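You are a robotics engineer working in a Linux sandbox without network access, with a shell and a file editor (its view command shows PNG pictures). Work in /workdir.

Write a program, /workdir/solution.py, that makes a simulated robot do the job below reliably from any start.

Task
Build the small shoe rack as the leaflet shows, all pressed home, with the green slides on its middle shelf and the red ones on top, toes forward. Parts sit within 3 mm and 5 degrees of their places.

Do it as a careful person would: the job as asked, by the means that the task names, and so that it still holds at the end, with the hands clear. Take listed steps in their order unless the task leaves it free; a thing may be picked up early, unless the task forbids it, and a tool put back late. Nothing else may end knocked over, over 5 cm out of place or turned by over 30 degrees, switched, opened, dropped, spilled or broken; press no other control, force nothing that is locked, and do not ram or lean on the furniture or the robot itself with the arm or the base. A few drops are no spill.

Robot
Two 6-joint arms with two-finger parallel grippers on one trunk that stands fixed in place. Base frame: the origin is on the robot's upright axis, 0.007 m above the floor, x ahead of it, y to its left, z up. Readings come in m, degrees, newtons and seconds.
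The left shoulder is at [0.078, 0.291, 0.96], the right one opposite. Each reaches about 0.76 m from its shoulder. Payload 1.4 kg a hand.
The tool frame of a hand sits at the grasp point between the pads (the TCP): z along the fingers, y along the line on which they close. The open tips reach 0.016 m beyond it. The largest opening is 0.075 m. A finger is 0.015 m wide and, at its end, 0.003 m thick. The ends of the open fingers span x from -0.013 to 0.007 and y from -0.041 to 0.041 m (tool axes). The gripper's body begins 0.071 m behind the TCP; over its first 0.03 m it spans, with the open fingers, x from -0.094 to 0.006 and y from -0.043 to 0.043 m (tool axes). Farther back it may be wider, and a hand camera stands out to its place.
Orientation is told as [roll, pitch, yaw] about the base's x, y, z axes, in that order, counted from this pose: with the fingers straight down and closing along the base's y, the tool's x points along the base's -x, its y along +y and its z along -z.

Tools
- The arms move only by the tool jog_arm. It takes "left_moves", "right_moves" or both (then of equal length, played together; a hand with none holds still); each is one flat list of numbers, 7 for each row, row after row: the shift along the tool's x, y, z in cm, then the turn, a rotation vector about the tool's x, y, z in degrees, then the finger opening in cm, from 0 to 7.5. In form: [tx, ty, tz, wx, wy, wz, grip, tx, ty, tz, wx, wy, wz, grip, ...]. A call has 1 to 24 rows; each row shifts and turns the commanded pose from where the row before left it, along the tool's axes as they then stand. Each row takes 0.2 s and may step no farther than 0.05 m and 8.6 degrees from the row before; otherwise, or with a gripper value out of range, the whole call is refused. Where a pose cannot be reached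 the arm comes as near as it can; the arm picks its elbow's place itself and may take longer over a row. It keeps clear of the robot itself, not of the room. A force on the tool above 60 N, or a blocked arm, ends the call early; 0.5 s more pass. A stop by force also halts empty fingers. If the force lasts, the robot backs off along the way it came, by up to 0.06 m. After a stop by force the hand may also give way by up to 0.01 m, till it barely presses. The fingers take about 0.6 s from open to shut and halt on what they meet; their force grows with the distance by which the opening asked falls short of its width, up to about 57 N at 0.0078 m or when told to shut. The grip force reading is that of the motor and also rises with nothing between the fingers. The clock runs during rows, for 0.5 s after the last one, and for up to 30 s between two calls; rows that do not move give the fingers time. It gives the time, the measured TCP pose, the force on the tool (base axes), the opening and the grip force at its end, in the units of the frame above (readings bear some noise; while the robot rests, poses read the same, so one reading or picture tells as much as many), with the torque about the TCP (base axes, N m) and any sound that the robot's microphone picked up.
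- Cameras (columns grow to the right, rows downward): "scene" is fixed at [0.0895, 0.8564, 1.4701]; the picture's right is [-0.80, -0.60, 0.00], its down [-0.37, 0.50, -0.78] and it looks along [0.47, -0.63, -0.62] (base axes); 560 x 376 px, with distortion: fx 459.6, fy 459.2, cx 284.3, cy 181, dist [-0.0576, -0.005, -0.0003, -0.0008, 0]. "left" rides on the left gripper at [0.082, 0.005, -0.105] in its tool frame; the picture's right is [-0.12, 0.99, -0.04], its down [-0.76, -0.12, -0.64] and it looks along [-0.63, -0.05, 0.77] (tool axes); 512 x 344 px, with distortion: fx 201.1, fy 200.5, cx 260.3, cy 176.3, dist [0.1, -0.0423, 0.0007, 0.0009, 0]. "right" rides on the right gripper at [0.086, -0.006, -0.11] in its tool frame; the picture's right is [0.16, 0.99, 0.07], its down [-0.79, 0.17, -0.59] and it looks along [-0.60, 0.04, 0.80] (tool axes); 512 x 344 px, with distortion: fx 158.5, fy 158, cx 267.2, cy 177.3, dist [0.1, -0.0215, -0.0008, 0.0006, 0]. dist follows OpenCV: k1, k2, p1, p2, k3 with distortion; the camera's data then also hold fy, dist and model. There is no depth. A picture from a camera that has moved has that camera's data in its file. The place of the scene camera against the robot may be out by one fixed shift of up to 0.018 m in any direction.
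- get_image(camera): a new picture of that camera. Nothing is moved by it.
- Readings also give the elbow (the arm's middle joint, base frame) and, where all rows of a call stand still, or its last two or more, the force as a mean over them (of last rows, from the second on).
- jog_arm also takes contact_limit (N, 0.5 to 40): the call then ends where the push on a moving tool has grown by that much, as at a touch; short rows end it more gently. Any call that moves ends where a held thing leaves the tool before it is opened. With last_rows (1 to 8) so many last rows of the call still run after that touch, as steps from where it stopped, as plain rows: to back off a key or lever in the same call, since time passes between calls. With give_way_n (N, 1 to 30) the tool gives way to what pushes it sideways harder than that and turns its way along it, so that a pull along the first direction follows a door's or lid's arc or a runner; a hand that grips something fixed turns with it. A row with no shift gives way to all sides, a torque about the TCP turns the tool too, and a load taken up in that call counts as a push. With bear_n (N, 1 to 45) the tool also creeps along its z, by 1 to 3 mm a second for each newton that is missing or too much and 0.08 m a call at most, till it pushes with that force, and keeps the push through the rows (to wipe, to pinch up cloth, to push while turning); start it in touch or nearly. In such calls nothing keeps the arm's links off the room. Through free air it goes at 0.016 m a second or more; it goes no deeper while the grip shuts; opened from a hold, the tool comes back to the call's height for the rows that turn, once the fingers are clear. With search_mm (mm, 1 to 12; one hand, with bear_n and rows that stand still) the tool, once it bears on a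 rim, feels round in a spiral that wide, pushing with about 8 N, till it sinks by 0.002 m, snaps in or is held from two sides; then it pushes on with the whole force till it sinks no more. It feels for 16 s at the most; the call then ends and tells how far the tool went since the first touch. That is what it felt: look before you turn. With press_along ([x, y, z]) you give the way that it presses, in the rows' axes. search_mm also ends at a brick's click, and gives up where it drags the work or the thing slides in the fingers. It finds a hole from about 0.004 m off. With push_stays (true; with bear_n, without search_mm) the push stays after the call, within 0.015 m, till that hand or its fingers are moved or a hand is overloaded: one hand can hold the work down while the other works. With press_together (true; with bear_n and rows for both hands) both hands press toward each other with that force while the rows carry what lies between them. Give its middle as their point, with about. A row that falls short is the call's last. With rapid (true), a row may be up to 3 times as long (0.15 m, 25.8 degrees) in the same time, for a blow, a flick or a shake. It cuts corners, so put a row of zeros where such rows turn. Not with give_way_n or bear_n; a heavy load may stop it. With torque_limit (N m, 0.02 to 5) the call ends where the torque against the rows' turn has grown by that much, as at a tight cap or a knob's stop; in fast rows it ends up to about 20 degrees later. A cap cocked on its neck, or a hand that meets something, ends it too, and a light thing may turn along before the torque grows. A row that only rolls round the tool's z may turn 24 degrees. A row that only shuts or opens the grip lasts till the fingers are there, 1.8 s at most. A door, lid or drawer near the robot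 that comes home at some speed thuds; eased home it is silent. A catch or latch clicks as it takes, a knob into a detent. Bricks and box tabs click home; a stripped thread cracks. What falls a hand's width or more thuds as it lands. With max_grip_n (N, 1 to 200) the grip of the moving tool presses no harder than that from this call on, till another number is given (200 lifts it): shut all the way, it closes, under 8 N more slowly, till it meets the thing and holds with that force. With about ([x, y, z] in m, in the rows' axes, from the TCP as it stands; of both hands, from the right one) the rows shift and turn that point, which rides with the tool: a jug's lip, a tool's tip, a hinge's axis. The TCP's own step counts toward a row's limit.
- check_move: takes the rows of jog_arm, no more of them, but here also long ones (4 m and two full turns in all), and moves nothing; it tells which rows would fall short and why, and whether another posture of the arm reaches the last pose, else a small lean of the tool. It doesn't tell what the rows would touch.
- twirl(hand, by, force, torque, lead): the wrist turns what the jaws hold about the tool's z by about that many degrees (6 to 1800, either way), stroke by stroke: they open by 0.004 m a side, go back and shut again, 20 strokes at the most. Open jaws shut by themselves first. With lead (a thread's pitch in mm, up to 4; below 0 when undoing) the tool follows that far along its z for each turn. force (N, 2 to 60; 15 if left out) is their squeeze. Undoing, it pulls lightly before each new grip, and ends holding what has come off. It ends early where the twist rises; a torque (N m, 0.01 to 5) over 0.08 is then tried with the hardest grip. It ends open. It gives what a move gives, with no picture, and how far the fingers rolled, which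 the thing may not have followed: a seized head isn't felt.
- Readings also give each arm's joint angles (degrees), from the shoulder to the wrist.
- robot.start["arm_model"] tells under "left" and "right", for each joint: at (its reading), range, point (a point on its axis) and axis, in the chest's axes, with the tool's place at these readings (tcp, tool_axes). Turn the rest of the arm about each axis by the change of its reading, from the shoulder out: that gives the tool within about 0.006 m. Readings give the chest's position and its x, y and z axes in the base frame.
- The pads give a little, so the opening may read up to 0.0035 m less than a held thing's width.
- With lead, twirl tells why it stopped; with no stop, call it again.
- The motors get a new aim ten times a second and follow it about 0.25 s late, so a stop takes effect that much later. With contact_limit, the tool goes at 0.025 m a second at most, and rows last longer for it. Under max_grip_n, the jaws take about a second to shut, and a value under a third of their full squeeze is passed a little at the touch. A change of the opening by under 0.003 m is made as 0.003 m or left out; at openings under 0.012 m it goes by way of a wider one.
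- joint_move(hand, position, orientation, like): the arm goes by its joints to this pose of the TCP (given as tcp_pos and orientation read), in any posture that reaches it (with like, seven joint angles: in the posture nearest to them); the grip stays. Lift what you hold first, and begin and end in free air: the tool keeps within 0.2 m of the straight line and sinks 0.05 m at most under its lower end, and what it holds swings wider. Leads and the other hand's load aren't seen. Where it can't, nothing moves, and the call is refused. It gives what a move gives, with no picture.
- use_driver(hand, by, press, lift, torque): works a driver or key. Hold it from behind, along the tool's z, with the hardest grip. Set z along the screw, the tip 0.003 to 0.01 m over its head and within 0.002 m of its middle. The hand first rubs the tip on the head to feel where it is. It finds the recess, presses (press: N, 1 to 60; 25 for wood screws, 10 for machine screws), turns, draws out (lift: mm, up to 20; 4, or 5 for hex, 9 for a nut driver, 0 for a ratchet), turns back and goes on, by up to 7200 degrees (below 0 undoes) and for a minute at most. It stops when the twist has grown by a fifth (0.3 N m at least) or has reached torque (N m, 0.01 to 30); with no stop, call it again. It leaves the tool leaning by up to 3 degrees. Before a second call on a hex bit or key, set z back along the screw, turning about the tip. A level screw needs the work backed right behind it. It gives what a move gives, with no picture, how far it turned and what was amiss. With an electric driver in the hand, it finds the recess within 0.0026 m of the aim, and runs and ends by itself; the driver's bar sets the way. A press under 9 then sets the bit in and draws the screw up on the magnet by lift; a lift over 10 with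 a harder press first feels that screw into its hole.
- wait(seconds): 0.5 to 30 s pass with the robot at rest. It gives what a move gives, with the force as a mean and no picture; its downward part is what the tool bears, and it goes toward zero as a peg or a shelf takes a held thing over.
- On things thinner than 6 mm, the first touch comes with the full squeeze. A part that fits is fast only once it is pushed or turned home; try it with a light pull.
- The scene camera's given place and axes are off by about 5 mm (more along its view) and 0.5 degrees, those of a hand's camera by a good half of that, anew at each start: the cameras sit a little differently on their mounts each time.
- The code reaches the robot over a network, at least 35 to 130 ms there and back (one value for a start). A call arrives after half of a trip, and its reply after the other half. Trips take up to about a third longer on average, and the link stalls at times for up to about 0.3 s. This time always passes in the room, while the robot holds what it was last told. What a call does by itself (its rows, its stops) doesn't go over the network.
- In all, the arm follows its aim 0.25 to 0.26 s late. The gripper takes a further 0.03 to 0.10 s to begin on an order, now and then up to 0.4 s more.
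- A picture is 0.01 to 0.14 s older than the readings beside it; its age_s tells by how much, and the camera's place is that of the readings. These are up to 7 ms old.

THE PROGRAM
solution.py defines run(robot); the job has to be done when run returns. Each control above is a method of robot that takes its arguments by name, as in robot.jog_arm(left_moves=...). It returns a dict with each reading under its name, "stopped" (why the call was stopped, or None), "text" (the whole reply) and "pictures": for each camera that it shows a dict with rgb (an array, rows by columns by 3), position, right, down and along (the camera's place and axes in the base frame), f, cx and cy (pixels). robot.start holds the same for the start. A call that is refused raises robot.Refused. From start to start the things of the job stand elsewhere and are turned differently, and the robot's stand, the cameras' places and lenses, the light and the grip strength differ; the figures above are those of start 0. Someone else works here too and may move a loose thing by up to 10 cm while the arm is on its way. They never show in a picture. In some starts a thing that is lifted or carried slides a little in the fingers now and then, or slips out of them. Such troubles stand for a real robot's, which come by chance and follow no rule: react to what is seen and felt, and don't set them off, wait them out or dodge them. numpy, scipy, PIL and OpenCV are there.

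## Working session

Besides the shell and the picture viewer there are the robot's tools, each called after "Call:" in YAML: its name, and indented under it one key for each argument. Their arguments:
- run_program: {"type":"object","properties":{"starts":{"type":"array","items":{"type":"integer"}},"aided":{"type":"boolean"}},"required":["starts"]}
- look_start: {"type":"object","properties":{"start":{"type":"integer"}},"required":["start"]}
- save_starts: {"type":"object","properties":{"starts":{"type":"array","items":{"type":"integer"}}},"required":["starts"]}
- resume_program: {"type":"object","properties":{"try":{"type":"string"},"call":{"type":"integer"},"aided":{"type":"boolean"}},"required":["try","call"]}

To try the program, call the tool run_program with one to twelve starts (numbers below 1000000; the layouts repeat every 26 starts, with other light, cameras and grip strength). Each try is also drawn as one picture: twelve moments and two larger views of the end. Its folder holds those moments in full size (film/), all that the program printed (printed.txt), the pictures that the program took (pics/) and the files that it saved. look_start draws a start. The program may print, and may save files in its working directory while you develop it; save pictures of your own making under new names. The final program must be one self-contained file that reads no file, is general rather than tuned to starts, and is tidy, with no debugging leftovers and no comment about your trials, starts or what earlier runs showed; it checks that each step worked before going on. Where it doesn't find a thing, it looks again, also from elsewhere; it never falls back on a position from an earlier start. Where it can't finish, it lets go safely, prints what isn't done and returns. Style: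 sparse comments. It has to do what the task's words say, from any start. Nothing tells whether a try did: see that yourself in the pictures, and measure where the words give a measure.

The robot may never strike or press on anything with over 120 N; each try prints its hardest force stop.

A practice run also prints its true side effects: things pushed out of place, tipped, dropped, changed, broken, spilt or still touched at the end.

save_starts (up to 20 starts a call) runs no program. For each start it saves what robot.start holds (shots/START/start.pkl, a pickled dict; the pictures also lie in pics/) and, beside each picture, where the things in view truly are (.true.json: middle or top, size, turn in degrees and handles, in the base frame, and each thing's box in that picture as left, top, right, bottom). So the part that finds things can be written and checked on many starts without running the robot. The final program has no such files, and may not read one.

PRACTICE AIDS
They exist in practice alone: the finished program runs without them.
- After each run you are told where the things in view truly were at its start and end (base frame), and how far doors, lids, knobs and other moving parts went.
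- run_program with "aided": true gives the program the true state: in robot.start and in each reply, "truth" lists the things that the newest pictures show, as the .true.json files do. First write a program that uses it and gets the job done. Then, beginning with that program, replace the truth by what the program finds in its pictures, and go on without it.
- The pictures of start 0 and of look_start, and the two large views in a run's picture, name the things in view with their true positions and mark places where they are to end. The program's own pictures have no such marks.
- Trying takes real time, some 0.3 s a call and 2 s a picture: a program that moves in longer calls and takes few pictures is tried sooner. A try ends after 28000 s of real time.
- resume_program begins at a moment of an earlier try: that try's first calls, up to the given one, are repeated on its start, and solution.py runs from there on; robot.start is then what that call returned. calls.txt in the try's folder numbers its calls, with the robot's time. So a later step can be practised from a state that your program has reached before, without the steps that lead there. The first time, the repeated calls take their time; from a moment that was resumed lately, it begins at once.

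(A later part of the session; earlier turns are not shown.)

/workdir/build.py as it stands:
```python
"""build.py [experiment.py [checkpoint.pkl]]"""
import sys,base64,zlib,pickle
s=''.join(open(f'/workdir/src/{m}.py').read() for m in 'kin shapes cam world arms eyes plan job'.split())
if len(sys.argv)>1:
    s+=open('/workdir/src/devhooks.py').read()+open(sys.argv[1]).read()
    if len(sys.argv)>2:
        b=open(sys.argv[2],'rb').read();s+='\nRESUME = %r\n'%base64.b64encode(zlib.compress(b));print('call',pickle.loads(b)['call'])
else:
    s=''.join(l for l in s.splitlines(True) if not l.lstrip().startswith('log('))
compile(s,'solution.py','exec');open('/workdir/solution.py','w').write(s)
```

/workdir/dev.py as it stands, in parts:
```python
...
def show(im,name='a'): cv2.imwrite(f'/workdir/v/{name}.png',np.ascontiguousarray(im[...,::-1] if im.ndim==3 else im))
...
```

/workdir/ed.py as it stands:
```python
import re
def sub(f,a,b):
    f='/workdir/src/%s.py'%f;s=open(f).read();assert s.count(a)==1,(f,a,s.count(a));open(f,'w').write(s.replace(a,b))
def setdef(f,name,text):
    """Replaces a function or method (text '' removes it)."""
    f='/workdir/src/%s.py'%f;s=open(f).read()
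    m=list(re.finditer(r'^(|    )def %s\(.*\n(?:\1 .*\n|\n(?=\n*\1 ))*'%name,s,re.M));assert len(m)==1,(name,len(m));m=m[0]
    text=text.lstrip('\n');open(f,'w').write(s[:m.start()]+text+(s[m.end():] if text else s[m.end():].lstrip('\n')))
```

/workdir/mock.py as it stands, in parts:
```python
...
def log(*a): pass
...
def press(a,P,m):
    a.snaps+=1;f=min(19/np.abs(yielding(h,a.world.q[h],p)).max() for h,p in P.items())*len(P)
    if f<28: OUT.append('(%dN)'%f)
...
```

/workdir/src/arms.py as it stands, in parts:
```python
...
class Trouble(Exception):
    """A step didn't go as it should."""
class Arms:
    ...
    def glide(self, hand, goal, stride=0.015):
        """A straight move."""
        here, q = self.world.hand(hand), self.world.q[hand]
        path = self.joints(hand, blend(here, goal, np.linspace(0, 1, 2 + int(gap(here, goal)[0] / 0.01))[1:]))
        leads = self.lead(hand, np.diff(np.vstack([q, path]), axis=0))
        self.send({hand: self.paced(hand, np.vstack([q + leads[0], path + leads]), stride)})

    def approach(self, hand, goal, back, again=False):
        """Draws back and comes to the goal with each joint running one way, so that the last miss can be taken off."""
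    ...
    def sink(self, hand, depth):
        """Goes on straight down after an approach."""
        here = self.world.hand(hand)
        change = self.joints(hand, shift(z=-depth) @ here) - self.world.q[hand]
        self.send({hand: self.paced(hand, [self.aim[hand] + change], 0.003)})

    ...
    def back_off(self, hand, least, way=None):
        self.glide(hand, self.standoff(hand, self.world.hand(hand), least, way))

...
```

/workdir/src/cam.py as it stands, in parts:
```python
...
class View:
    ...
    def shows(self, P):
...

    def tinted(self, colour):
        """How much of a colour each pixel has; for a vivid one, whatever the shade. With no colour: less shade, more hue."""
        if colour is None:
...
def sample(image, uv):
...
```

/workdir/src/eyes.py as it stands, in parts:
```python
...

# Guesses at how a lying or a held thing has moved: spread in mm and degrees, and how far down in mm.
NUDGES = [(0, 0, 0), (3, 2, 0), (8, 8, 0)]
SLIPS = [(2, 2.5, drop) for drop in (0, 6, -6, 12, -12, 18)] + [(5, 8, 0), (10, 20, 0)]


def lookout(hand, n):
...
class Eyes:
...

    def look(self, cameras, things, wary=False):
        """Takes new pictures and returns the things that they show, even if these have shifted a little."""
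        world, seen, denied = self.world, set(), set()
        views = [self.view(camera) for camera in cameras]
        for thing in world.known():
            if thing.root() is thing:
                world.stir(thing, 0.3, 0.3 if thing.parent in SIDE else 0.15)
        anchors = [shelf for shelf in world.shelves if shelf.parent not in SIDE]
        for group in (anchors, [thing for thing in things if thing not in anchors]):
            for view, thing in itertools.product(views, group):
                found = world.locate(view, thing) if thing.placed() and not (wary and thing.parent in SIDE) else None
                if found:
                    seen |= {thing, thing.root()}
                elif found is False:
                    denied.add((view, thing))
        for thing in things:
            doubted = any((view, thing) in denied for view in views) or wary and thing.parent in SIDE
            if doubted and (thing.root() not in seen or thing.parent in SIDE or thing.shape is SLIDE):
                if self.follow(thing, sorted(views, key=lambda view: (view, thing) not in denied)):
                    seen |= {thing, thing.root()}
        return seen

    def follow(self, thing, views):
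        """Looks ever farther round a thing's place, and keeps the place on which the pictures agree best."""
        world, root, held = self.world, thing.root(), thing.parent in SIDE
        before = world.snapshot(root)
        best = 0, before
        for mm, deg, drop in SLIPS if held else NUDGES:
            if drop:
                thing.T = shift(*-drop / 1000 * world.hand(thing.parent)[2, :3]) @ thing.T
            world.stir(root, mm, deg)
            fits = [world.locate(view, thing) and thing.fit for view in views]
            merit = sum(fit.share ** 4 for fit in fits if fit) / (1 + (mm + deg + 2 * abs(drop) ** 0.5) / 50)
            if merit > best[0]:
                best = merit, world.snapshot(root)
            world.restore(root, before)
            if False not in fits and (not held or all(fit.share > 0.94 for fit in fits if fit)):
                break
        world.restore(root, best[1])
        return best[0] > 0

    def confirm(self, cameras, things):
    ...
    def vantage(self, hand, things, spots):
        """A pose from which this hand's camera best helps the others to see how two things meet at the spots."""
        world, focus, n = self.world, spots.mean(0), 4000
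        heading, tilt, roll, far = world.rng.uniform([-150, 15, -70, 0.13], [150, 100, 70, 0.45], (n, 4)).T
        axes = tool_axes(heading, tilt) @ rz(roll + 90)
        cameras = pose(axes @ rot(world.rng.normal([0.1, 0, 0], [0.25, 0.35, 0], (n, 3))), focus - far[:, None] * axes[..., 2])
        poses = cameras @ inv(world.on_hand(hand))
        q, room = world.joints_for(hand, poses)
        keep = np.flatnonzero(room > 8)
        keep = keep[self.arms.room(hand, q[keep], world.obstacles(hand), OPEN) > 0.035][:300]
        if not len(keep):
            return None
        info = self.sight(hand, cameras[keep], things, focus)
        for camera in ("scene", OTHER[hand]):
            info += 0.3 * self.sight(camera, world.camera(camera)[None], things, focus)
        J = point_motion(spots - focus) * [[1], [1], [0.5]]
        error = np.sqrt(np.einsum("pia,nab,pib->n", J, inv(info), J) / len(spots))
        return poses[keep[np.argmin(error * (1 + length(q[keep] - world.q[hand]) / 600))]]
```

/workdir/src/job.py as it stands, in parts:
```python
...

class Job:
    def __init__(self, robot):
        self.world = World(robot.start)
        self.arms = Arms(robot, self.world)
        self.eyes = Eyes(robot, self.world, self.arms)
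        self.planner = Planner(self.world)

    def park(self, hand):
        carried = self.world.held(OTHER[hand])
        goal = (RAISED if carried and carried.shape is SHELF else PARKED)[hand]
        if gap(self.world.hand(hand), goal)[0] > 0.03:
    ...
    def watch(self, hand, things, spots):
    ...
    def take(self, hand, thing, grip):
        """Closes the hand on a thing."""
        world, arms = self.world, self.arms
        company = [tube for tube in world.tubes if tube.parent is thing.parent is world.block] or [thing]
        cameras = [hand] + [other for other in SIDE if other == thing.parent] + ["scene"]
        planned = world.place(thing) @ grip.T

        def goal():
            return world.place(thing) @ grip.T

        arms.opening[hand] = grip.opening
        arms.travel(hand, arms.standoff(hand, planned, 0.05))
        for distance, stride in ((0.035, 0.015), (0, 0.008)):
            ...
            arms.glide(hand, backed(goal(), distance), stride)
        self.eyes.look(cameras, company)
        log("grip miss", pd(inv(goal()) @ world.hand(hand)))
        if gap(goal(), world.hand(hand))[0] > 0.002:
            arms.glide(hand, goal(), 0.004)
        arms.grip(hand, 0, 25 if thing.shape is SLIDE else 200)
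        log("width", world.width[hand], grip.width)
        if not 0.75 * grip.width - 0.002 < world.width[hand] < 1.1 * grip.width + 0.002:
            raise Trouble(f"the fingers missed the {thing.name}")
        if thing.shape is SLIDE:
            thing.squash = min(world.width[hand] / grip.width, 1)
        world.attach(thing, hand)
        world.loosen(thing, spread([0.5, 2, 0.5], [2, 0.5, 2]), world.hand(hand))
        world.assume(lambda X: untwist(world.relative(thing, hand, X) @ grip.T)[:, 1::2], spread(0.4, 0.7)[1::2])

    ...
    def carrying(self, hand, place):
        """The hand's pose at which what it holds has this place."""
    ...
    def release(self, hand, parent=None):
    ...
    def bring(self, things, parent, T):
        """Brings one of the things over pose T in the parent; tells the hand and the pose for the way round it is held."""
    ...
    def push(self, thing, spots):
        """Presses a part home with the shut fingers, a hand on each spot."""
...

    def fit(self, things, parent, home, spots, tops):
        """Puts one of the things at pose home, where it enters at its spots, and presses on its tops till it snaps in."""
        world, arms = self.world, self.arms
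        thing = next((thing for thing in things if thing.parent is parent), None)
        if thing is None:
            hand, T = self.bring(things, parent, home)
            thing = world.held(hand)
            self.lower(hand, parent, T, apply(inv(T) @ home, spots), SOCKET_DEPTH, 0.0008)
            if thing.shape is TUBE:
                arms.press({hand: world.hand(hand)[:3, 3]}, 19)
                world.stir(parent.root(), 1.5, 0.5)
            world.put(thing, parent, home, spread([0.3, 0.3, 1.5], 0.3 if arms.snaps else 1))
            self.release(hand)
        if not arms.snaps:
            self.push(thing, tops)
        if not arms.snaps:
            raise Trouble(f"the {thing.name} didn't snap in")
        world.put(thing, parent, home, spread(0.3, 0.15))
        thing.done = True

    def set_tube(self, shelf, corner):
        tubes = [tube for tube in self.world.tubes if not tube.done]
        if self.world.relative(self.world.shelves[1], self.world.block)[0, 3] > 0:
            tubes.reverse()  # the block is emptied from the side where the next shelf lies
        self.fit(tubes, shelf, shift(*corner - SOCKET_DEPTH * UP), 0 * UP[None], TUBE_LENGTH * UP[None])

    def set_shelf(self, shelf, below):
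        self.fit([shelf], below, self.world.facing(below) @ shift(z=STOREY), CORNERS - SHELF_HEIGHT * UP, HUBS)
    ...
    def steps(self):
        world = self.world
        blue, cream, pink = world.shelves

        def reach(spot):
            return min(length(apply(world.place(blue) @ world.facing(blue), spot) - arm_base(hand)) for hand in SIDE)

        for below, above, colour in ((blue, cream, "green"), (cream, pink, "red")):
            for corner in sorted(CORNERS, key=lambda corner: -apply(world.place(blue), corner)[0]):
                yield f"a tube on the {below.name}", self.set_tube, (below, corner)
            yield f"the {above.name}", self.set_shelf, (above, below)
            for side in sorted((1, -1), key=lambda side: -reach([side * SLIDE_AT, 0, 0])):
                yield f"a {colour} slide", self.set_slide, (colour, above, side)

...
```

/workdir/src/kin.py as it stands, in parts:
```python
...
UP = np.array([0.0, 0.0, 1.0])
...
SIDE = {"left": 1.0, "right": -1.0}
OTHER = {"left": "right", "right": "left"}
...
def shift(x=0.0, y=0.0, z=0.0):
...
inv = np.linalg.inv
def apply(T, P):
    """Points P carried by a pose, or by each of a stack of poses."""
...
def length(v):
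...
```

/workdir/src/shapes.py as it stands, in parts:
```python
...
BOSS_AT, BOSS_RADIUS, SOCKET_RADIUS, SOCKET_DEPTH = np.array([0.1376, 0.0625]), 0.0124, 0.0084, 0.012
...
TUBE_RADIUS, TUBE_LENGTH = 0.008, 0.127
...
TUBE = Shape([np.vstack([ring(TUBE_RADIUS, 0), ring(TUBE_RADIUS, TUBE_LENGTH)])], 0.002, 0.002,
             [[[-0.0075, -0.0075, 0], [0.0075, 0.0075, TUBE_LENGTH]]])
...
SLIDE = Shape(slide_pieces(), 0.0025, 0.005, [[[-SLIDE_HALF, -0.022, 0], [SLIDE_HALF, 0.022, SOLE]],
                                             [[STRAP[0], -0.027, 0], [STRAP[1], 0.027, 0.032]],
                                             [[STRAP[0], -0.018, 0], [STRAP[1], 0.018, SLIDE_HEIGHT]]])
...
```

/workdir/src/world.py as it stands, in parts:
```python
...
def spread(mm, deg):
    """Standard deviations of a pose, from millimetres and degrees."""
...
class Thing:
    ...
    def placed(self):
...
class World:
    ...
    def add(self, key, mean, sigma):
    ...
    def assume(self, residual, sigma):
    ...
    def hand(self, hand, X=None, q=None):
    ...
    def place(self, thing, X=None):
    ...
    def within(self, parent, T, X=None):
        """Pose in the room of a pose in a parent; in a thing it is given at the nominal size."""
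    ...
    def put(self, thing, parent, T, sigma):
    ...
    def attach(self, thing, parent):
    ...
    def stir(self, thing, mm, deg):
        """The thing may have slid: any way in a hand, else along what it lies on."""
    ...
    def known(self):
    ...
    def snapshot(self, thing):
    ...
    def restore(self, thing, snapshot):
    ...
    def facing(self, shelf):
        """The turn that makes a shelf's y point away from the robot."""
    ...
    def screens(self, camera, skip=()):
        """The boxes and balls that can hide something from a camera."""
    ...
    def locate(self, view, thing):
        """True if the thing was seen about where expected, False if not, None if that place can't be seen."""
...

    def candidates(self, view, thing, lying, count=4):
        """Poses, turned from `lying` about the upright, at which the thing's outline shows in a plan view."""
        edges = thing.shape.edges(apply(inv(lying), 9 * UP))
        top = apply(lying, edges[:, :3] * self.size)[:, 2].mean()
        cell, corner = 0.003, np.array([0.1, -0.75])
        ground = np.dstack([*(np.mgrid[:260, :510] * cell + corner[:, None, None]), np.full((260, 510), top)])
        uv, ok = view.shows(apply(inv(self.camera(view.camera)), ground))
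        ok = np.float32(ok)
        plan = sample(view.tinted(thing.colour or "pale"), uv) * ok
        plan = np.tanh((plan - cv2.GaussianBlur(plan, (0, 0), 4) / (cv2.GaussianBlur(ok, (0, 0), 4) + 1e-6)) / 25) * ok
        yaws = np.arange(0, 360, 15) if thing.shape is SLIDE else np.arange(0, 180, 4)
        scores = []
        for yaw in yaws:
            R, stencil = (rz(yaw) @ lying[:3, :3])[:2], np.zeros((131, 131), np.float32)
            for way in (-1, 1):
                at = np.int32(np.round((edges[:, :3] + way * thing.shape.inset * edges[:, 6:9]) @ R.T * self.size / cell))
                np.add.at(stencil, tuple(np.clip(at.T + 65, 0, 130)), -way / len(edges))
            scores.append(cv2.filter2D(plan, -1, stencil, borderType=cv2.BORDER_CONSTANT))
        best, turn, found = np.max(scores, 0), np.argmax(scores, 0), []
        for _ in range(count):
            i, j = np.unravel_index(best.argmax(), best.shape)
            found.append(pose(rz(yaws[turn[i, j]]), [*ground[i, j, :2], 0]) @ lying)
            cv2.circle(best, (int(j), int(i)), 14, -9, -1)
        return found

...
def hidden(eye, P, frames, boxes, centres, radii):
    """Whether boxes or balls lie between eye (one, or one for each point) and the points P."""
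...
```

View /workdir/v/a.png

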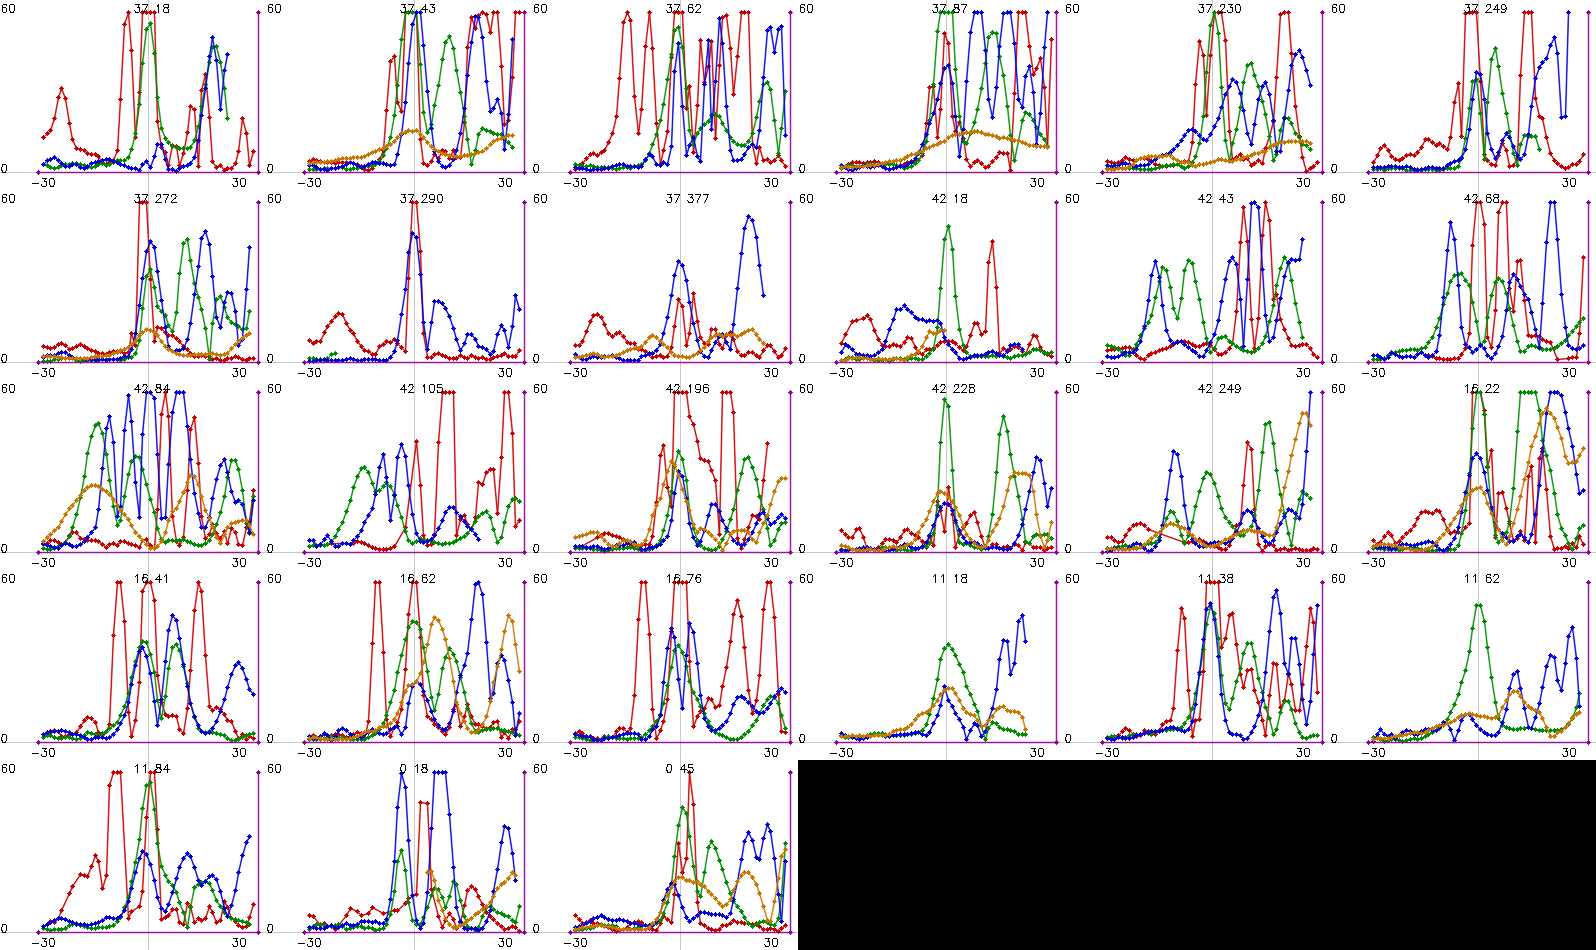

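```bash
cd /workdir && python - <<'E'
from ed import *
sub('eyes','''
# Guesses at how a lying or a held thing has moved: spread in mm and degrees, and how far down in mm.
NUDGES = [(0, 0, 0), (3, 2, 0), (8, 8, 0)]
SLIPS = [(2, 2.5, drop) for drop in (0, 6, -6, 12, -12, 18)] + [(5, 8, 0), (10, 20, 0)]
''','')
setdef('eyes','follow','''
    def follow(self, thing, views):
        """Looks ever farther round a thing's place, and keeps the place on which the pictures agree best."""
        world, root, held = self.world, thing.root(), thing.parent in SIDE
        before = world.snapshot(root)
        best = 0, before
        for n, (mm, deg) in enumerate([(2, 2.5), (6, 8), (10, 20)] if held else [(0, 0), (3, 2), (8, 8)]):
            world.stir(root, mm, deg)
            fits = [world.locate(view, thing) and thing.fit for view in views]
            merit = 0.85 ** n * sum(0.5 if fit is None else fit and fit.share ** 4 for fit in fits)
            if any(fits) and merit > best[0]:
                best = merit, world.snapshot(root)
            world.restore(root, before)
            if False not in fits and all(fit.share > 0.8 * held for fit in fits if fit):
                break
        world.restore(root, best[1])
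        return best[0] > 0
''')
setdef('eyes','look','''
    def look(self, cameras, things, wary=False):
        """Takes new pictures and returns the things that they show. If wary, what is held is expected to have slipped."""
        world, seen, denied = self.world, set(), set()
        views = [self.view(camera) for camera in cameras]
        for thing in world.known():
            if thing.root() is thing:
                world.stir(thing, 0.3, 0.3 if thing.parent in SIDE else 0.15)
        anchors = [shelf for shelf in world.shelves if shelf.parent not in SIDE]
        slipping = [thing for thing in things if wary and thing.parent in SIDE]
        for group in (anchors, [thing for thing in things if thing not in anchors + slipping]):
            for view, thing in itertools.product(views, group):
                found = world.locate(view, thing) if thing.placed() else None
                if found:
                    seen |= {thing, thing.root()}
                elif found is False:
                    denied.add((view, thing))
        for thing in things:
            doubted = thing in slipping or any((view, thing) in denied for view in views)
            if doubted and (thing.root() not in seen or thing.parent in SIDE or thing.shape is SLIDE):
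                if self.follow(thing, sorted(views, key=lambda view: (view, thing) not in denied)):
                    seen |= {thing, thing.root()}
            if thing in slipping and thing in seen and thing.shape is TUBE and world.see_foot(views, thing):
                self.follow(thing, views)
        return seen
''')
sub('world','''    def candidates(self,''','''    def see_foot(self, views, tube):
        """Moves a held tube along its axis to where its even colour ends in the pictures; tells whether that was far."""
        T, shifts, score = self.place(tube), np.arange(-0.03, 0.03, 0.001), 0
        way = UP * np.sign(TUBE_LENGTH / 2 - (inv(T) @ self.hand(tube.parent))[2, 3])
        for view in views:
            camera = self.camera(view.camera)
            edges = TUBE.edges(apply(inv(T), camera[:3, 3]) / self.size)
            P = apply(T, edges[np.argsort(edges[:, 6:9] @ way)[-5:], :3] * self.size + shifts[:, None, None] * way)
            uv, shown = view.shows(apply(inv(camera), P))
            shown = shown.all(1) & ~hidden(camera[:3, 3], P.mean(1), *self.screens(view.camera, [tube]))
            colour = sample(view.tinted(None), uv).mean(1)
            change = np.tanh(length(colour[4:] - colour[:-4]) / 50)
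            before = np.r_[np.ones(5), np.maximum.accumulate(change)[:-5]]
            score = score + (change - before) * (np.convolve(~shown, np.ones(11), "same") == 0)[2:-2]
        slip = shifts[2 + np.argmax(score - 0.3 * np.tanh(np.abs(shifts[2:-2]) / 0.006))]
        if abs(slip) > 0.0025:
            tube.T = tube.T @ shift(*slip * way)
        return abs(slip) > 0.0025

    def candidates(self,''')
sub('eyes','for camera in ("scene", OTHER[hand]):','for camera in world.lens:')
E
python t15.py 029_start37 029_start42 027_start0
```

```text
029_start37 18 4s z err 2.3  0.4/1.0  0.7/-17.0  0.5/0.7  0.1/0.1  0.0/-0.1  0.4/1.0
029_start37 43 3s z err -0.3  0.1/0.3  0.2/0.6  0.3/1.3  0.1/-0.5  0.0/-0.1  0.1/0.1
029_start37 62 4s z err 1.5  0.0/0.2  0.1/0.5  0.1/0.1  0.1/-0.1  0.0/-0.0  0.1/0.1
029_start37 87 3s z err 0.1  1.2/1.7  1.4/2.3  2.1/3.2  4.2/-6.4  1.3/1.7  0.5/-0.5
029_start37 230 4s z err 2.0  0.4/0.7  0.8/1.2  0.2/0.0  0.1/0.1  0.4/0.3  11.7/-16.7
029_start37 249 4s z err 1.0  0.3/0.5  0.5/1.0  0.9/2.0  0.7/-1.1  0.1/0.1  0.1/0.3
029_start37 272 3s z err 0.5  0.1/0.2  0.2/0.4  0.3/0.8  0.1/-0.9  0.0/-0.1  0.0/0.1
029_start37 290 2s z err -2.5  0.4/0.1  1.0/0.2  1.1/0.0  7.8/-3.2  3.5/0.4  3.7/-0.2
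029_start37 377 2s z err -4.0  2.1/2.1  3.3/3.2  5.6/6.1  5.2/-4.8  0.1/0.0  2.6/2.1
029_start42 18 4s z err -1.4  0.1/0.2  0.3/0.5  0.5/0.9  0.2/0.6  0.1/0.1  0.1/0.0
029_start42 43 3s z err -1.3  0.1/-0.5  0.0/-0.2  0.0/0.2  0.0/-0.2  0.1/0.1  0.1/-0.5
029_start42 68 3s z err -0.8  0.0/0.1  0.1/0.3  0.1/0.7  0.1/0.3  0.0/-0.1  0.1/0.1
029_start42 84 4s z err 2.4  0.0/-0.3  0.1/-0.8  0.2/-1.5  0.2/-1.3  0.1/-1.9  0.3/-1.5
029_start42 105 4s z err 1.3  0.1/-0.0  0.1/-0.1  0.0/0.1  0.1/0.1  0.1/-0.0  0.1/0.1
029_start42 196 5s z err 1.9  0.2/0.3  0.4/0.6  0.5/1.1  0.5/-0.6  0.1/-0.0  0.2/0.0
029_start42 228 4s z err 1.6  0.0/0.1  0.2/0.6  0.4/1.1  0.2/-0.3  0.0/-0.0  0.1/-0.0
029_start42 249 4s z err -0.1  0.0/0.1  0.1/0.2  0.3/0.9  0.1/0.2  0.1/0.2  0.2/0.1
```

```bash
cd /workdir && sed -i 's/score = score + (change - before) \*/score = score + (change - 2 * np.maximum(before - 0.15, 0)) */' src/world.py && python t15.py 029_start37 029_start42 | cut -c1-110 && grep -n "watch" -A3 runs/027_start0/log.txt | head -5
```

```text
029_start37 18 4s z err 2.3  0.4/1.0  0.1/-0.1  0.5/0.7  0.1/0.2  0.0/-0.1  0.5/0.9
029_start37 43 3s z err -0.3  0.1/0.3  0.2/0.6  0.3/1.3  0.1/-0.5  0.0/-0.1  0.1/0.1
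029_start37 62 3s z err 1.5  0.0/0.2  0.1/0.5  0.1/0.1  0.1/-0.1  0.0/-0.0  0.1/0.1
029_start37 87 3s z err 0.1  1.2/1.7  1.4/2.3  2.1/3.2  0.5/-0.1  1.2/1.5  0.3/-0.1
029_start37 230 3s z err 2.0  0.4/0.7  0.8/1.2  8.2/8.6  0.0/0.0  0.4/0.3  0.1/0.2
029_start37 249 4s z err 1.0  0.3/0.5  0.5/1.0  0.9/2.0  0.7/-1.1  0.1/0.1  0.1/0.3
029_start37 272 3s z err 0.5  0.1/0.2  0.2/0.4  0.3/0.8  0.1/-0.9  0.0/-0.1  0.0/0.1
029_start37 290 2s z err -2.5  0.4/0.1  1.0/0.2  1.1/0.0  7.8/-3.2  3.5/0.4  3.7/-0.2
029_start37 377 2s z err -4.0  2.1/2.1  3.3/3.2  5.6/6.1  5.2/-4.8  0.1/0.0  2.6/2.1
029_start42 18 3s z err -1.4  0.1/0.2  0.3/0.5  0.5/0.9  0.2/0.6  0.1/0.1  0.1/0.0
029_start42 43 3s z err -1.3  0.1/-0.5  0.0/-0.2  0.0/0.2  0.0/-0.2  0.1/0.1  0.1/-0.5
029_start42 68 3s z err -0.8  0.0/0.1  0.1/0.3  0.1/0.7  0.1/0.3  0.0/-0.1  0.1/0.1
029_start42 84 5s z err 2.4  0.1/0.8  0.2/-0.8  0.1/0.1  0.4/-1.5  0.2/-0.9  0.3/-1.1
029_start42 105 4s z err 1.5  0.1/-0.1  0.2/-0.2  0.0/-0.2  0.1/-0.0  0.3/0.3  0.1/-0.1
029_start42 196 5s z err 1.9  0.2/0.3  0.4/0.6  0.5/1.1  0.5/-0.6  0.1/-0.0  0.2/0.0
029_start42 228 4s z err 1.6  0.0/0.1  0.2/0.6  0.4/1.1  0.2/-0.3  0.0/-0.0  0.1/-0.0
029_start42 249 4s z err -0.1  0.0/0.1  0.1/0.2  0.3/0.9  0.1/0.2  0.1/0.2  0.2/0.1
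27:[   48 #31] > watch left  
28-[   52 #35]   view 18 right bl1(215,0.97,0.4) cr2(157,1.00,0.5) tu15(70,0.78,0.3)
29-[   52 #35]   view 19 left bl1(268,1.00,1.3) cr2(499,0.93,0.4) !tu15(45,0.48,0.7)
30-[   52 #35]   view 20 scene bl1(582,0.98,0.2) cr2(484,0.99,0.2) pi0(587,0.99,0.1)
--
```

```bash
cd /workdir && python - <<'E'
from ed import *
setdef('job','lower','''
    def miss(self, thing, parent, T, spots, X=None):
        """How far the thing's spots lie from where they would at pose T in the parent."""
        return apply(self.world.place(thing, X) - self.world.within(parent, T, X), spots * self.world.size)

    def lower(self, hand, parent, T, spots, depth, play):
        """Sets what the hand holds down at pose T, where its spots go in by depth if they are no farther off than play."""
        world, arms, thing = self.world, self.arms, self.world.held(hand)
        T, landings = shift(z=depth) @ T, Landings(world.rng, 0.0014 if depth else 0)

        def goal(height):
            return self.carrying(hand, shift(*landings.aim, height) @ world.within(parent, T))

        def look():
            self.eyes.look([hand, OTHER[hand]], [parent, thing])
            miss = self.miss(thing, parent, T, spots)
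            log("seen", *mm(miss), arms.force[hand], "aim", mm(landings.aim))
            return miss[:, :2], miss[:, 2]

        def arrived():
            if depth:
                return heights.max() < -depth * world.size / 2 and length(aside).max() < 0.0035
            return heights.mean() < 0.001 and length(aside).max() < play + 0.0003

        for turn in range(4):
            if turn % 2 == 0:
                self.watch(OTHER[hand], [parent, thing], apply(world.within(parent, T), spots * world.size) + 0.01 * UP)
            self.eyes.confirm([OTHER[hand], hand, "scene"], [parent, thing])
            arms.glide(hand, goal(0.014))
            for n in range(6):
                arms.approach(hand, goal(0.003 if n else 0.006), 0.008 * UP, n > 0)
                (aside, heights), free = look(), arms.force[hand][2]
                start, play = aside, play + 0.00005
                if length(aside - landings.aim).max() > play and heights.max() > -0.002:
                    continue
                for _ in range(3):
                    arms.sink(hand, heights.mean() + 0.001 + depth * (0.33 if heights.max() > -0.002 else 0.8))
                    aside, heights = look()
                    if arrived():
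                        return
                    astray = length(aside - landings.spot).max() > (play if heights.max() > -0.002 else 0.0035)
                    if astray or arms.force[hand][2] > free + 7:
                        break
                landings.missed(start.mean(0), aside.mean(0))
                log("landed beside")
                if thing.shape is TUBE and arms.force[hand][2] > free + 2.5:
                    world.assume(lambda X: self.miss(thing, parent, T, spots, X)[..., 2], [0.0012])
                if arms.force[hand][2] > free + 7:
                    break
            arms.glide(hand, shift(z=0.02 - heights.min()) @ world.hand(hand), 0.008)
        raise Trouble(f"the {thing.name} didn't get to its place")
''')
sub('job','''

class Job:''','''

class Landings:
    """Learns from missed landings how the arm drifts as it sinks, and where a hole that is known so roughly may yet be."""

    def __init__(self, rng, doubt):
        self.holes, self.odds = rng.normal(0, doubt, (300, 2)), np.ones(300)
        self.spot = self.aim = np.zeros(2)
        self.drifts = [np.zeros(2)]

    def chance(self, spot):
        return np.exp(-(length(self.holes - spot[..., None, :]) / 0.0011) ** 2)

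    def missed(self, start, end):
        self.drifts.append(np.clip(0.7 * (end - start), -0.002, 0.002))
        self.odds *= 1 - 0.85 * self.chance(start + self.drifts[-1])
        self.spot = self.holes[np.argmax(self.chance(self.holes) @ self.odds)]
        self.aim = self.spot - np.sum(self.drifts, 0) / (len(self.drifts) - 0.7)


class Job:''')
setdef('job','fit','''
    def fit(self, things, parent, home, spots, tops):
        """Puts one of the things at pose home, where it enters at its spots, and presses on its tops till it snaps in."""
        world, arms = self.world, self.arms
        thing = next((thing for thing in things if thing.parent is parent), None)
        if thing is None:
            hand, T = self.bring(things, parent, home)
            thing, spots = world.held(hand), apply(inv(T) @ home, spots)
            self.lower(hand, parent, T, spots, SOCKET_DEPTH, 0.001 if thing.shape is TUBE else 0.0008)
            if thing.shape is TUBE:
                arms.press({hand: world.hand(hand)[:3, 3]}, 19)
                world.stir(parent.root(), 1.5, 0.5)
                if not arms.snaps:
                    self.eyes.confirm([OTHER[hand], hand], [parent, thing])
                    log("after pressing", mm(self.miss(thing, parent, T, spots)))
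                    if length(self.miss(thing, parent, T, spots) / [0.0025, 0.0025, 0.008]) > 1:
                        arms.back_off(hand, 0.03, UP)
                        raise Trouble("the tube isn't in its socket")
            world.put(thing, parent, home, spread([0.3, 0.3, 1.5], 0.3 if arms.snaps else 1))
            self.release(hand)
        if not arms.snaps:
            self.push(thing, tops)
        if not arms.snaps:
            raise Trouble(f"the {thing.name} didn't snap in")
        world.put(thing, parent, home, spread(0.3, 0.15))
        thing.done = True
''')
sub('job','self.fit(tubes, shelf, shift(*corner - SOCKET_DEPTH * UP),','self.fit(tubes, shelf, self.world.facing(shelf) @ shift(*corner - SOCKET_DEPTH * UP),')
sub('job','key=lambda corner: -apply(world.place(blue), corner)[0]):','key=lambda corner: (-corner[1], -reach(corner))):')
sub('job','''        company = [tube for tube in world.tubes if tube.parent is thing.parent is world.block] or [thing]
''','''        company = [world.block, thing] if thing.parent is world.block else [thing]
''')
sub('job','''            raise Trouble(f"the fingers missed the {thing.name}")''','''            world.attach(thing, None if thing.parent is world.block else thing.parent)
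            raise Trouble(f"the fingers missed the {thing.name}")''')
E
cat mock.py mockall.sh; python build.py x1.py
```

```text
"""Kinematic dry run of the planner on the true layouts."""
import os,sys
os.environ['MODS']='kin shapes cam world arms eyes plan job';os.environ['OMP_NUM_THREADS']=os.environ['OPENBLAS_NUM_THREADS']='1'
exec(open('dev.py').read())
def log(*a): pass
def mm(v): return v
pd=mm
def world_from_truth(job,i):
    w=job.world;T=truth(i);s=thing(T,'blue')[0]['size'][0]/.3
    w.x[w.at['size']]=s;w.x[w.at['floor']]=thing(T,'blue')[0]['foot_top_z'][0]
    for sh,c in zip(w.shelves,('blue','cream','pink')):
        sh.name,sh.colour=c+' shelf',c;t=thing(T,c)[0];w.put(sh,None,pose(rz(t['yaw']),[*t['centre'][:2],w.floor+.03*s]),spread(1,1))
    B=thing(T,'block') or (i<14 and thing(truth(i+26),'block'))
    B=tpose(B[0],0) if B else w.place(w.shelves[0])@w.facing(w.shelves[0])@shift(y=-.168);B[2,3]=w.floor
    w.put(w.block,None,B,spread(1,1))
    L=thing(T,'green')+thing(T,'red')
    if len(L)<4:
        for j in (i+26,i-26):
            if 0<=j<40: L+=[t for t in thing(truth(j),'slide') if min(length(np.subtract(t['centre'],u['centre'])[:2]) for u in L)>.05]
    for sl in w.slides:
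        t=next((t for t in L if sl.colour in t['name']),None)
        if t: L.remove(t);w.put(sl,None,pose(rz(t['yaw']),[*t['centre'][:2],w.floor]),spread(1,1))
        else: sl.done=True
    w.mark_out()
    for h in SIDE: w.mask_hand(w.lens[h]);w.q[h]=job.arms.aim[h]=inverse(h,lookout(h,2))[0]
OUT=[];ROWS=[0]
def send(a,paths,**k):
    for h,p in paths.items(): a.aim[h]=a.world.q[h]=np.array(p[-1]);ROWS[0]+=len(p)+2.5
    for h in paths:
        if a.opening[h]>0: a.world.width[h]=a.opening[h]
Arms.send=send;Arms.STICKING=np.zeros(6)
def press(a,P,m):
    a.snaps+=1;f=min(19/np.abs(yielding(h,a.world.q[h],p)).max() for h,p in P.items())*len(P)
    if f<28: OUT.append('(%dN)'%f)
Arms.press=press
Eyes.look=lambda e,c,t: set(t)
otake=Job.take
def take(j,hand,th,grip):
    og=j.arms.grip
    def g(h,o,f=0): og(h,o);j.world.width[h]=o or grip.width-.001
    j.arms.grip=g
    try: otake(j,hand,th,grip)
    finally: del j.arms.grip
    H=j.world.hand(hand);OUT.append('%s%d'%(hand[0],(180-tilt_of(H))*(1 if H[2,0]<.01 else -1)))
Job.take=take
def dry(i):
    job=Job(type('R',(),dict(start=start(i))));world_from_truth(job,i);OUT.clear();ROWS[0]=0;t=time.time()
    for name,f,a in job.steps():
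        job.arms.snaps=0
        for k in range(2):
            try: f(*a);break
            except Trouble as e: OUT.append('<%s>'%e)
            except IndexError: OUT.append('<none>');break
        else: break
        OUT.append('|' if 'tube' not in name else '')
    print(i,' '.join(filter(None,OUT)),'%.0fs sim %.0fs cpu'%(ROWS[0]*.2,time.time()-t),flush=True)
    return job
if __name__=='__main__':
    for i in map(int,sys.argv[1:]): dry(i)
cd /workdir; python mock.py 0 2 4 6 8 10 12 14 16 18 20 22 24 > /tmp/m0 2>/tmp/e0 & python mock.py 1 3 5 7 9 11 13 15 17 19 21 23 25 > /tmp/m1 2>/tmp/e1; wait; sort -n /tmp/m0 /tmp/m1; tail -n 4 /tmp/e0 /tmp/e1
```

```bash
cd /workdir && sed -i 's/Eyes.look=lambda e,c,t: set(t)/Eyes.look=lambda e,c,t,w=0: set(t)/' mock.py && (nohup bash mockall.sh > /tmp/mockall.out 2>&1 &)
```

```text
(no output)
```

Call:
run_program:
  starts: [42,37,26,28]
  aided: true

```text
start 42: the program ran to its end; ended at 850 s after 664 calls; force stops 0; side effects: none; picture: runs/030_start42/film.png
truly, at the start (base frame, m): small blue shelf middle [0.502, -0.034, 0.773], turned -99.0 degrees; small green slide middle [0.371, 0.358, 0.783], turned -164.0 degrees; small green slide middle [0.377, -0.418, 0.783], turned -160.0 degrees; small red slide middle [0.514, 0.371, 0.783], turned -170.0 degrees; small red slide middle [0.513, -0.41, 0.783], turned -175.0 degrees; small cream shelf middle [0.454, 0.208, 0.773], turned 177.0 degrees; small pink shelf middle [0.442, -0.291, 0.773], turned -177.0 degrees; short tube middle [0.338, -0.153, 0.824], turned 118.0 degrees; short tube middle [0.293, -0.147, 0.824], turned 150.0 degrees; short tube middle [0.347, -0.088, 0.824], turned 60.0 degrees; short tube middle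 [0.303, -0.082, 0.824], turned 57.0 degrees; short tube middle [0.356, -0.023, 0.824], turned 167.0 degrees; short tube middle [0.312, -0.016, 0.824], turned -151.0 degrees; short tube middle [0.366, 0.042, 0.824], turned -37.0 degrees; short tube middle [0.321, 0.049, 0.824], turned 80.0 degrees; tube block middle [0.33, -0.052, 0.771], turned 82.0 degrees
truly, at the end (base frame, m): small blue shelf middle [0.504, -0.031, 0.773], turned -98.0 degrees; small green slide middle [0.512, 0.021, 0.933], turned 171.0 degrees; small green slide middle [0.498, -0.082, 0.933], turned 173.0 degrees; small red slide middle [0.511, 0.022, 1.056], turned 170.0 degrees; small red slide middle [0.496, -0.083, 1.056], turned 172.0 degrees; small cream shelf middle [0.504, -0.031, 0.896], turned -98.0 degrees; small pink shelf middle [0.504, -0.031, 1.018], turned -98.0 degrees; short tube middle [0.427, -0.15, 0.958], turned 42.0 degrees; short tube middle [0.581, 0.089, 0.958], turned 92.0 degrees; short tube middle [0.464, 0.106, 0.958], turned 135.0 degrees; short tube middle [0.427, -0.15, 0.836], turned 149.0 degrees; short tube middle [0.544, -0.167, 0.836], turned 165.0 degrees; short tube middle [0.581, 0.089, 0.836], turned 38.0 degrees; short tube middle [0.464, 0.106, 0.836], turned 50.0 degrees; tube block middle [0.331, -0.052, 0.771], turned 82.0 degrees; rack board middle [0.43, -0.032, 0.753], turned -90.0 degrees
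DONE
[]
t 850 cpu 116 calls 664

start 37: the program ran to its end; ended at 1358 s after 1140 calls; force stops 0; side effects: none; picture: runs/030_start37/film.png
truly, at the start (base frame, m): small blue shelf middle [0.473, 0.004, 0.766], turned -92.0 degrees; small green slide middle [0.37, 0.43, 0.776], turned -173.0 degrees; small green slide middle [0.514, 0.412, 0.776], turned 6.0 degrees; small red slide middle [0.286, -0.363, 0.776], turned -8.0 degrees; small red slide middle [0.52, -0.381, 0.776], turned 3.0 degrees; small cream shelf middle [0.429, 0.285, 0.766], turned 175.0 degrees; small pink shelf middle [0.378, -0.234, 0.766], turned 180.0 degrees; short tube middle [0.298, -0.066, 0.82], turned -98.0 degrees; short tube middle [0.252, -0.054, 0.82], turned 123.0 degrees; short tube middle [0.315, 0.001, 0.82], turned 134.0 degrees; short tube middle [0.269, 0.013, 0.82], turned -48.0 degrees; short tube middle [0.332, 0.068, 0.82], turned 84.0 degrees; short tube middle [0.286, 0.08, 0.82], turned 126.0 degrees; short tube middle [0.349, 0.135, 0.82], turned -159.0 degrees; short tube middle [0.303, 0.147, 0.82], turned 28.0 degrees; tube block middle [0.301, 0.04, 0.764], turned 76.0 degrees
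truly, at the end (base frame, m): small blue shelf middle [0.473, 0.003, 0.766], turned -91.0 degrees; small green slide middle [0.474, 0.057, 0.934], turned 178.0 degrees; small green slide middle [0.47, -0.049, 0.934], turned 179.0 degrees; small red slide middle [0.286, -0.363, 0.776], turned -8.0 degrees; small red slide middle [0.521, -0.381, 0.776], turned 3.0 degrees; small cream shelf middle [0.473, 0.003, 0.895], turned 89.0 degrees; small pink shelf middle [0.378, -0.234, 0.766], turned 180.0 degrees; short tube middle [0.299, -0.066, 0.82], turned -98.0 degrees; short tube middle [0.253, -0.054, 0.82], turned 123.0 degrees; short tube middle [0.316, 0.001, 0.82], turned 134.0 degrees; short tube middle [0.408, -0.131, 0.832], turned -80.0 degrees; short tube middle [0.414, 0.141, 0.832], turned 34.0 degrees; short tube middle [0.288, 0.08, 0.82], turned 125.0 degrees; short tube middle [0.532, -0.134, 0.832], turned -174.0 degrees; short tube middle [0.538, 0.138, 0.832], turned 114.0 degrees; tube block middle [0.302, 0.04, 0.764], turned 75.0 degrees
FAILED at 6 Trouble('the green slide lies off its place')
['the green slide lies off its place', "the green slide isn't seen where it should be", "the green slide isn't seen where it should be", 'the green slide lies off its place', "the green slide isn't seen where it should be", 'the fingers missed the green slide', "the green slide didn't get to its place", "the green slide didn't get to its place"]
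t 1358 cpu 208 calls 1140

start 26: the program ran to its end; ended at 991 s after 779 calls; force stops 0; side effects: none; picture: runs/030_start26/film.png
truly, at the start (base frame, m): small blue shelf middle [0.548, 0.076, 0.759], turned -88.0 degrees; small green slide middle [0.398, 0.409, 0.769], turned 28.0 degrees; small green slide middle [0.543, 0.46, 0.769], turned -178.0 degrees; small red slide middle [0.446, -0.339, 0.769], turned 9.0 degrees; small red slide middle [0.615, -0.324, 0.769], turned 12.0 degrees; small cream shelf middle [0.532, -0.167, 0.759], turned 0.0 degrees; small pink shelf middle [0.466, 0.303, 0.759], turned -165.0 degrees; short tube middle [0.405, -0.053, 0.811], turned 18.0 degrees; short tube middle [0.359, -0.055, 0.811], turned 171.0 degrees; short tube middle [0.402, 0.014, 0.811], turned 82.0 degrees; short tube middle [0.356, 0.012, 0.811], turned -16.0 degrees; short tube middle [0.399, 0.081, 0.811], turned -179.0 degrees; short tube middle [0.353, 0.079, 0.811], turned 3.0 degrees; short tube middle [0.396, 0.148, 0.811], turned -175.0 degrees; short tube middle [0.35, 0.146, 0.811], turned -59.0 degrees; tube block middle [0.378, 0.046, 0.757], turned 93.0 degrees
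truly, at the end (base frame, m): small blue shelf middle [0.551, 0.077, 0.759], turned -87.0 degrees; small green slide middle [0.55, 0.13, 0.922], turned -177.0 degrees; small green slide middle [0.554, 0.023, 0.922], turned -178.0 degrees; small red slide middle [0.553, 0.023, 1.047], turned -176.0 degrees; small red slide middle [0.548, 0.13, 1.047], turned -178.0 degrees; small cream shelf middle [0.551, 0.077, 0.884], turned -87.0 degrees; small pink shelf middle [0.551, 0.077, 1.009], turned 93.0 degrees; short tube middle [0.618, -0.052, 0.823], turned -57.0 degrees; short tube middle [0.498, -0.059, 0.823], turned 126.0 degrees; short tube middle [0.604, 0.212, 0.823], turned 157.0 degrees; short tube middle [0.498, -0.059, 0.948], turned -75.0 degrees; short tube middle [0.483, 0.205, 0.823], turned -178.0 degrees; short tube middle [0.483, 0.205, 0.948], turned 93.0 degrees; short tube middle [0.619, -0.052, 0.948], turned 123.0 degrees; short tube middle [0.604, 0.212, 0.948], turned 16.0 degrees
DONE
[]
t 991 cpu 143 calls 779

start 28: the program ran to its end; ended at 1070 s after 888 calls; force stops 0; side effects: kr green1 is still touched; picture: runs/030_start28/film.png
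truly, at the start (base frame, m): small blue shelf middle [0.568, -0.034, 0.763], turned -93.0 degrees; small green slide middle [0.398, -0.421, 0.775], turned 7.0 degrees; small green slide middle [0.559, -0.445, 0.775], turned -162.0 degrees; small red slide middle [0.461, 0.385, 0.775], turned -139.0 degrees; small red slide middle [0.592, 0.37, 0.775], turned 12.0 degrees; small cream shelf middle [0.484, 0.224, 0.763], turned 4.0 degrees; small pink shelf middle [0.445, -0.292, 0.758], turned -180.0 degrees; short tube middle [0.421, -0.15, 0.822], turned -12.0 degrees; short tube middle [0.37, -0.15, 0.822], turned 81.0 degrees; short tube middle [0.422, -0.075, 0.822], turned -69.0 degrees; short tube middle [0.37, -0.074, 0.822], turned -57.0 degrees; short tube middle [0.423, 0.0, 0.822], turned -10.0 degrees; short tube middle [0.371, 0.001, 0.822], turned 33.0 degrees; short tube middle [0.424, 0.076, 0.822], turned -135.0 degrees; short tube middle [0.372, 0.076, 0.822], turned -146.0 degrees; tube block middle [0.397, -0.037, 0.761], turned 89.0 degrees
truly, at the end (base frame, m): small blue shelf middle [0.572, -0.032, 0.763], turned -94.0 degrees; small green slide middle [0.576, 0.027, 1.016], turned 177.0 degrees; small red slide middle [0.462, 0.385, 0.775], turned -139.0 degrees; small red slide middle [0.592, 0.37, 0.775], turned 12.0 degrees; small cream shelf middle [0.572, -0.032, 0.904], turned -94.0 degrees; small pink shelf middle [0.446, -0.292, 0.758], turned -180.0 degrees; short tube middle [0.422, -0.151, 0.822], turned -12.0 degrees; short tube middle [0.37, -0.15, 0.822], turned 81.0 degrees; short tube middle [0.423, -0.075, 0.822], turned -69.0 degrees; short tube middle [0.494, -0.176, 0.835], turned -30.0 degrees; short tube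 middle [0.425, 0.0, 0.822], turned -11.0 degrees; short tube middle [0.629, -0.185, 0.835], turned -31.0 degrees; short tube middle [0.649, 0.111, 0.835], turned -48.0 degrees; short tube middle [0.514, 0.12, 0.835], turned -57.0 degrees; rack board middle [0.51, -0.031, 0.742], turned -93.0 degrees; tube block middle [0.398, -0.037, 0.761], turned 89.0 degrees
FAILED at 5 Trouble("the green slide isn't seen where it should be")
['the green slide has moved', "the green slide didn't get to its place", "the green slide isn't seen where it should be", "the green slide isn't seen where it should be", "the green slide didn't get to its place", "the green slide isn't seen where it should be", "the green slide isn't seen where it should be"]
t 1070 cpu 160 calls 888
```

```bash
cat /tmp/mockall.out
```

```text
0 r41 l29 r17 l11 r45 | l36 | l14 l25 | r53 (25N) l42 r35 l24 l14 r89 | r14 l56 | r32 l45 | 464s sim 95s cpu
1 l53 (27N) r29 l23 r17 l14 r90 | l14 l37 | r24 r52 | l71 (25N) r41 l42 r29 r14 l89 | l48 | r-20 l56 | 485s sim 99s cpu
2 l47 r41 l17 r11 l14 r90 | r48 | r0 r37 | l78 (27N) r65 l36 r29 r14 l90 | l14 l60 | l24 r56 | 505s sim 78s cpu
3 l47 l29 l24 l11 l38 | l24 l25 | r24 l40 | l72 l42 l42 l30 r14 l89 | r14 l48 | l0 l44 | 501s sim 68s cpu
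4 l47 r47 r17 l17 r14 l90 | l0 r48 | r24 l40 | l77 r72 (26N) r42 l35 l14 r89 | l52 l72 | r0 l56 | 520s sim 59s cpu
5 l41 r23 l17 r11 l14 r90 | r32 | l32 r32 | l72 r41 l36 r23 r14 l89 | l14 l56 | r0 r44 | 491s sim 67s cpu
6 l23 r29 l11 r11 l17 | l14 l25 | r24 l24 | l30 r29 l24 r29 r14 l89 | l48 | r-20 l40 | 471s sim 85s cpu
7 r41 l29 r11 r23 l41 | r14 r33 | l32 r32 | r59 l48 r29 r35 r14 l89 | l14 r48 | r44 r41 | 506s sim 74s cpu
8 l35 r11 l11 r11 r41 | l32 | r24 | l47 r30 l29 r36 l14 r89 | l44 | r0 r48 | 420s sim 43s cpu
9 l29 r23 l11 r11 r41 | r24 l40 | r-20 r25 | l47 r30 l23 l47 l14 r89 | l14 l41 | l32 r56 | 498s sim 82s cpu
10 l41 l30 l17 l11 l41 | l24 | r14 l36 | l60 l30 r29 l24 r14 l89 | r14 l48 | l14 l41 | 464s sim 74s cpu
11 l17 r17 l11 r11 l26 | l36 | l14 l25 | l48 r35 l24 r23 r14 l89 | r0 r45 | r44 l48 | 476s sim 97s cpu
12 r29 l29 r11 l11 l14 r90 | r14 r33 | r38 r25 | r53 l42 r29 r47 r14 l89 | l14 r52 | l-20 r44 | 521s sim 110s cpu
13 l41 r29 l11 r11 l36 | l14 l33 | l32 l45 | l78 r41 l36 r29 r14 l89 | r14 l53 | r24 l60 | 498s sim 103s cpu
14 r41 r29 r17 r11 r0 | l14 r32 | r36 r25 | r72 (27N) r48 r42 r36 l14 r89 | r48 | l14 r44 | 492s sim 81s cpu
15 l41 l29 l18 l11 r14 <the hands can't meet> <the hands can't meet> 108s sim 6s cpu
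16 l35 r17 l11 r11 l-12 | l32 | r24 | l60 r35 l30 r23 r41 | l48 | r48 | 392s sim 44s cpu
17 l23 l17 l11 l11 l-6 | l14 | r14 l15 | l42 l30 l30 l42 r14 l89 | l14 l41 | r24 l37 | 466s sim 109s cpu
18 r35 l29 r17 l11 l-6 | l14 l33 | r14 l24 | r41 l48 r29 l30 r14 l89 | l48 | r14 l44 | 470s sim 90s cpu
19 r41 r17 l17 r11 r-17 | r25 | r14 r15 | r59 (27N) r29 r41 r17 r14 l90 | l14 r48 | l32 r48 | 496s sim 126s cpu
20 r59 r41 r23 r11 r14 l90 | r36 | l14 r32 | r66 (23N) r72 r48 r30 l14 r89 | l44 r53 | r46 | 506s sim 85s cpu
21 l29 l17 l11 l11 l23 | l14 | r24 l48 | l48 l24 r29 l24 r14 l89 | r14 l48 | l24 l37 | 483s sim 116s cpu
22 l29 l18 l11 l11 l32 | l14 | r24 l0 | l42 l23 l30 l48 r14 l89 | r14 l48 | l24 l37 | 482s sim 90s cpu
23 l59 (27N) l36 l29 l11 l14 r90 | r40 | r24 l32 | r65 l66 r35 l30 r14 l89 | l14 l56 | l48 | 463s sim 77s cpu
24 l35 l35 l11 l11 l-3 | l14 l37 | r14 l49 | l54 l36 l42 l30 r14 l89 | l14 l44 | r14 l40 | 490s sim 149s cpu
25 l29 r29 l11 l11 r38 | l24 | l32 l25 | l47 r60 l29 l29 l14 r89 | r14 l44 | r14 l44 | 479s sim 237s cpu
==> /tmp/e0 <==

==> /tmp/e1 <==
```

View /workdir/runs/030_start26/film.png

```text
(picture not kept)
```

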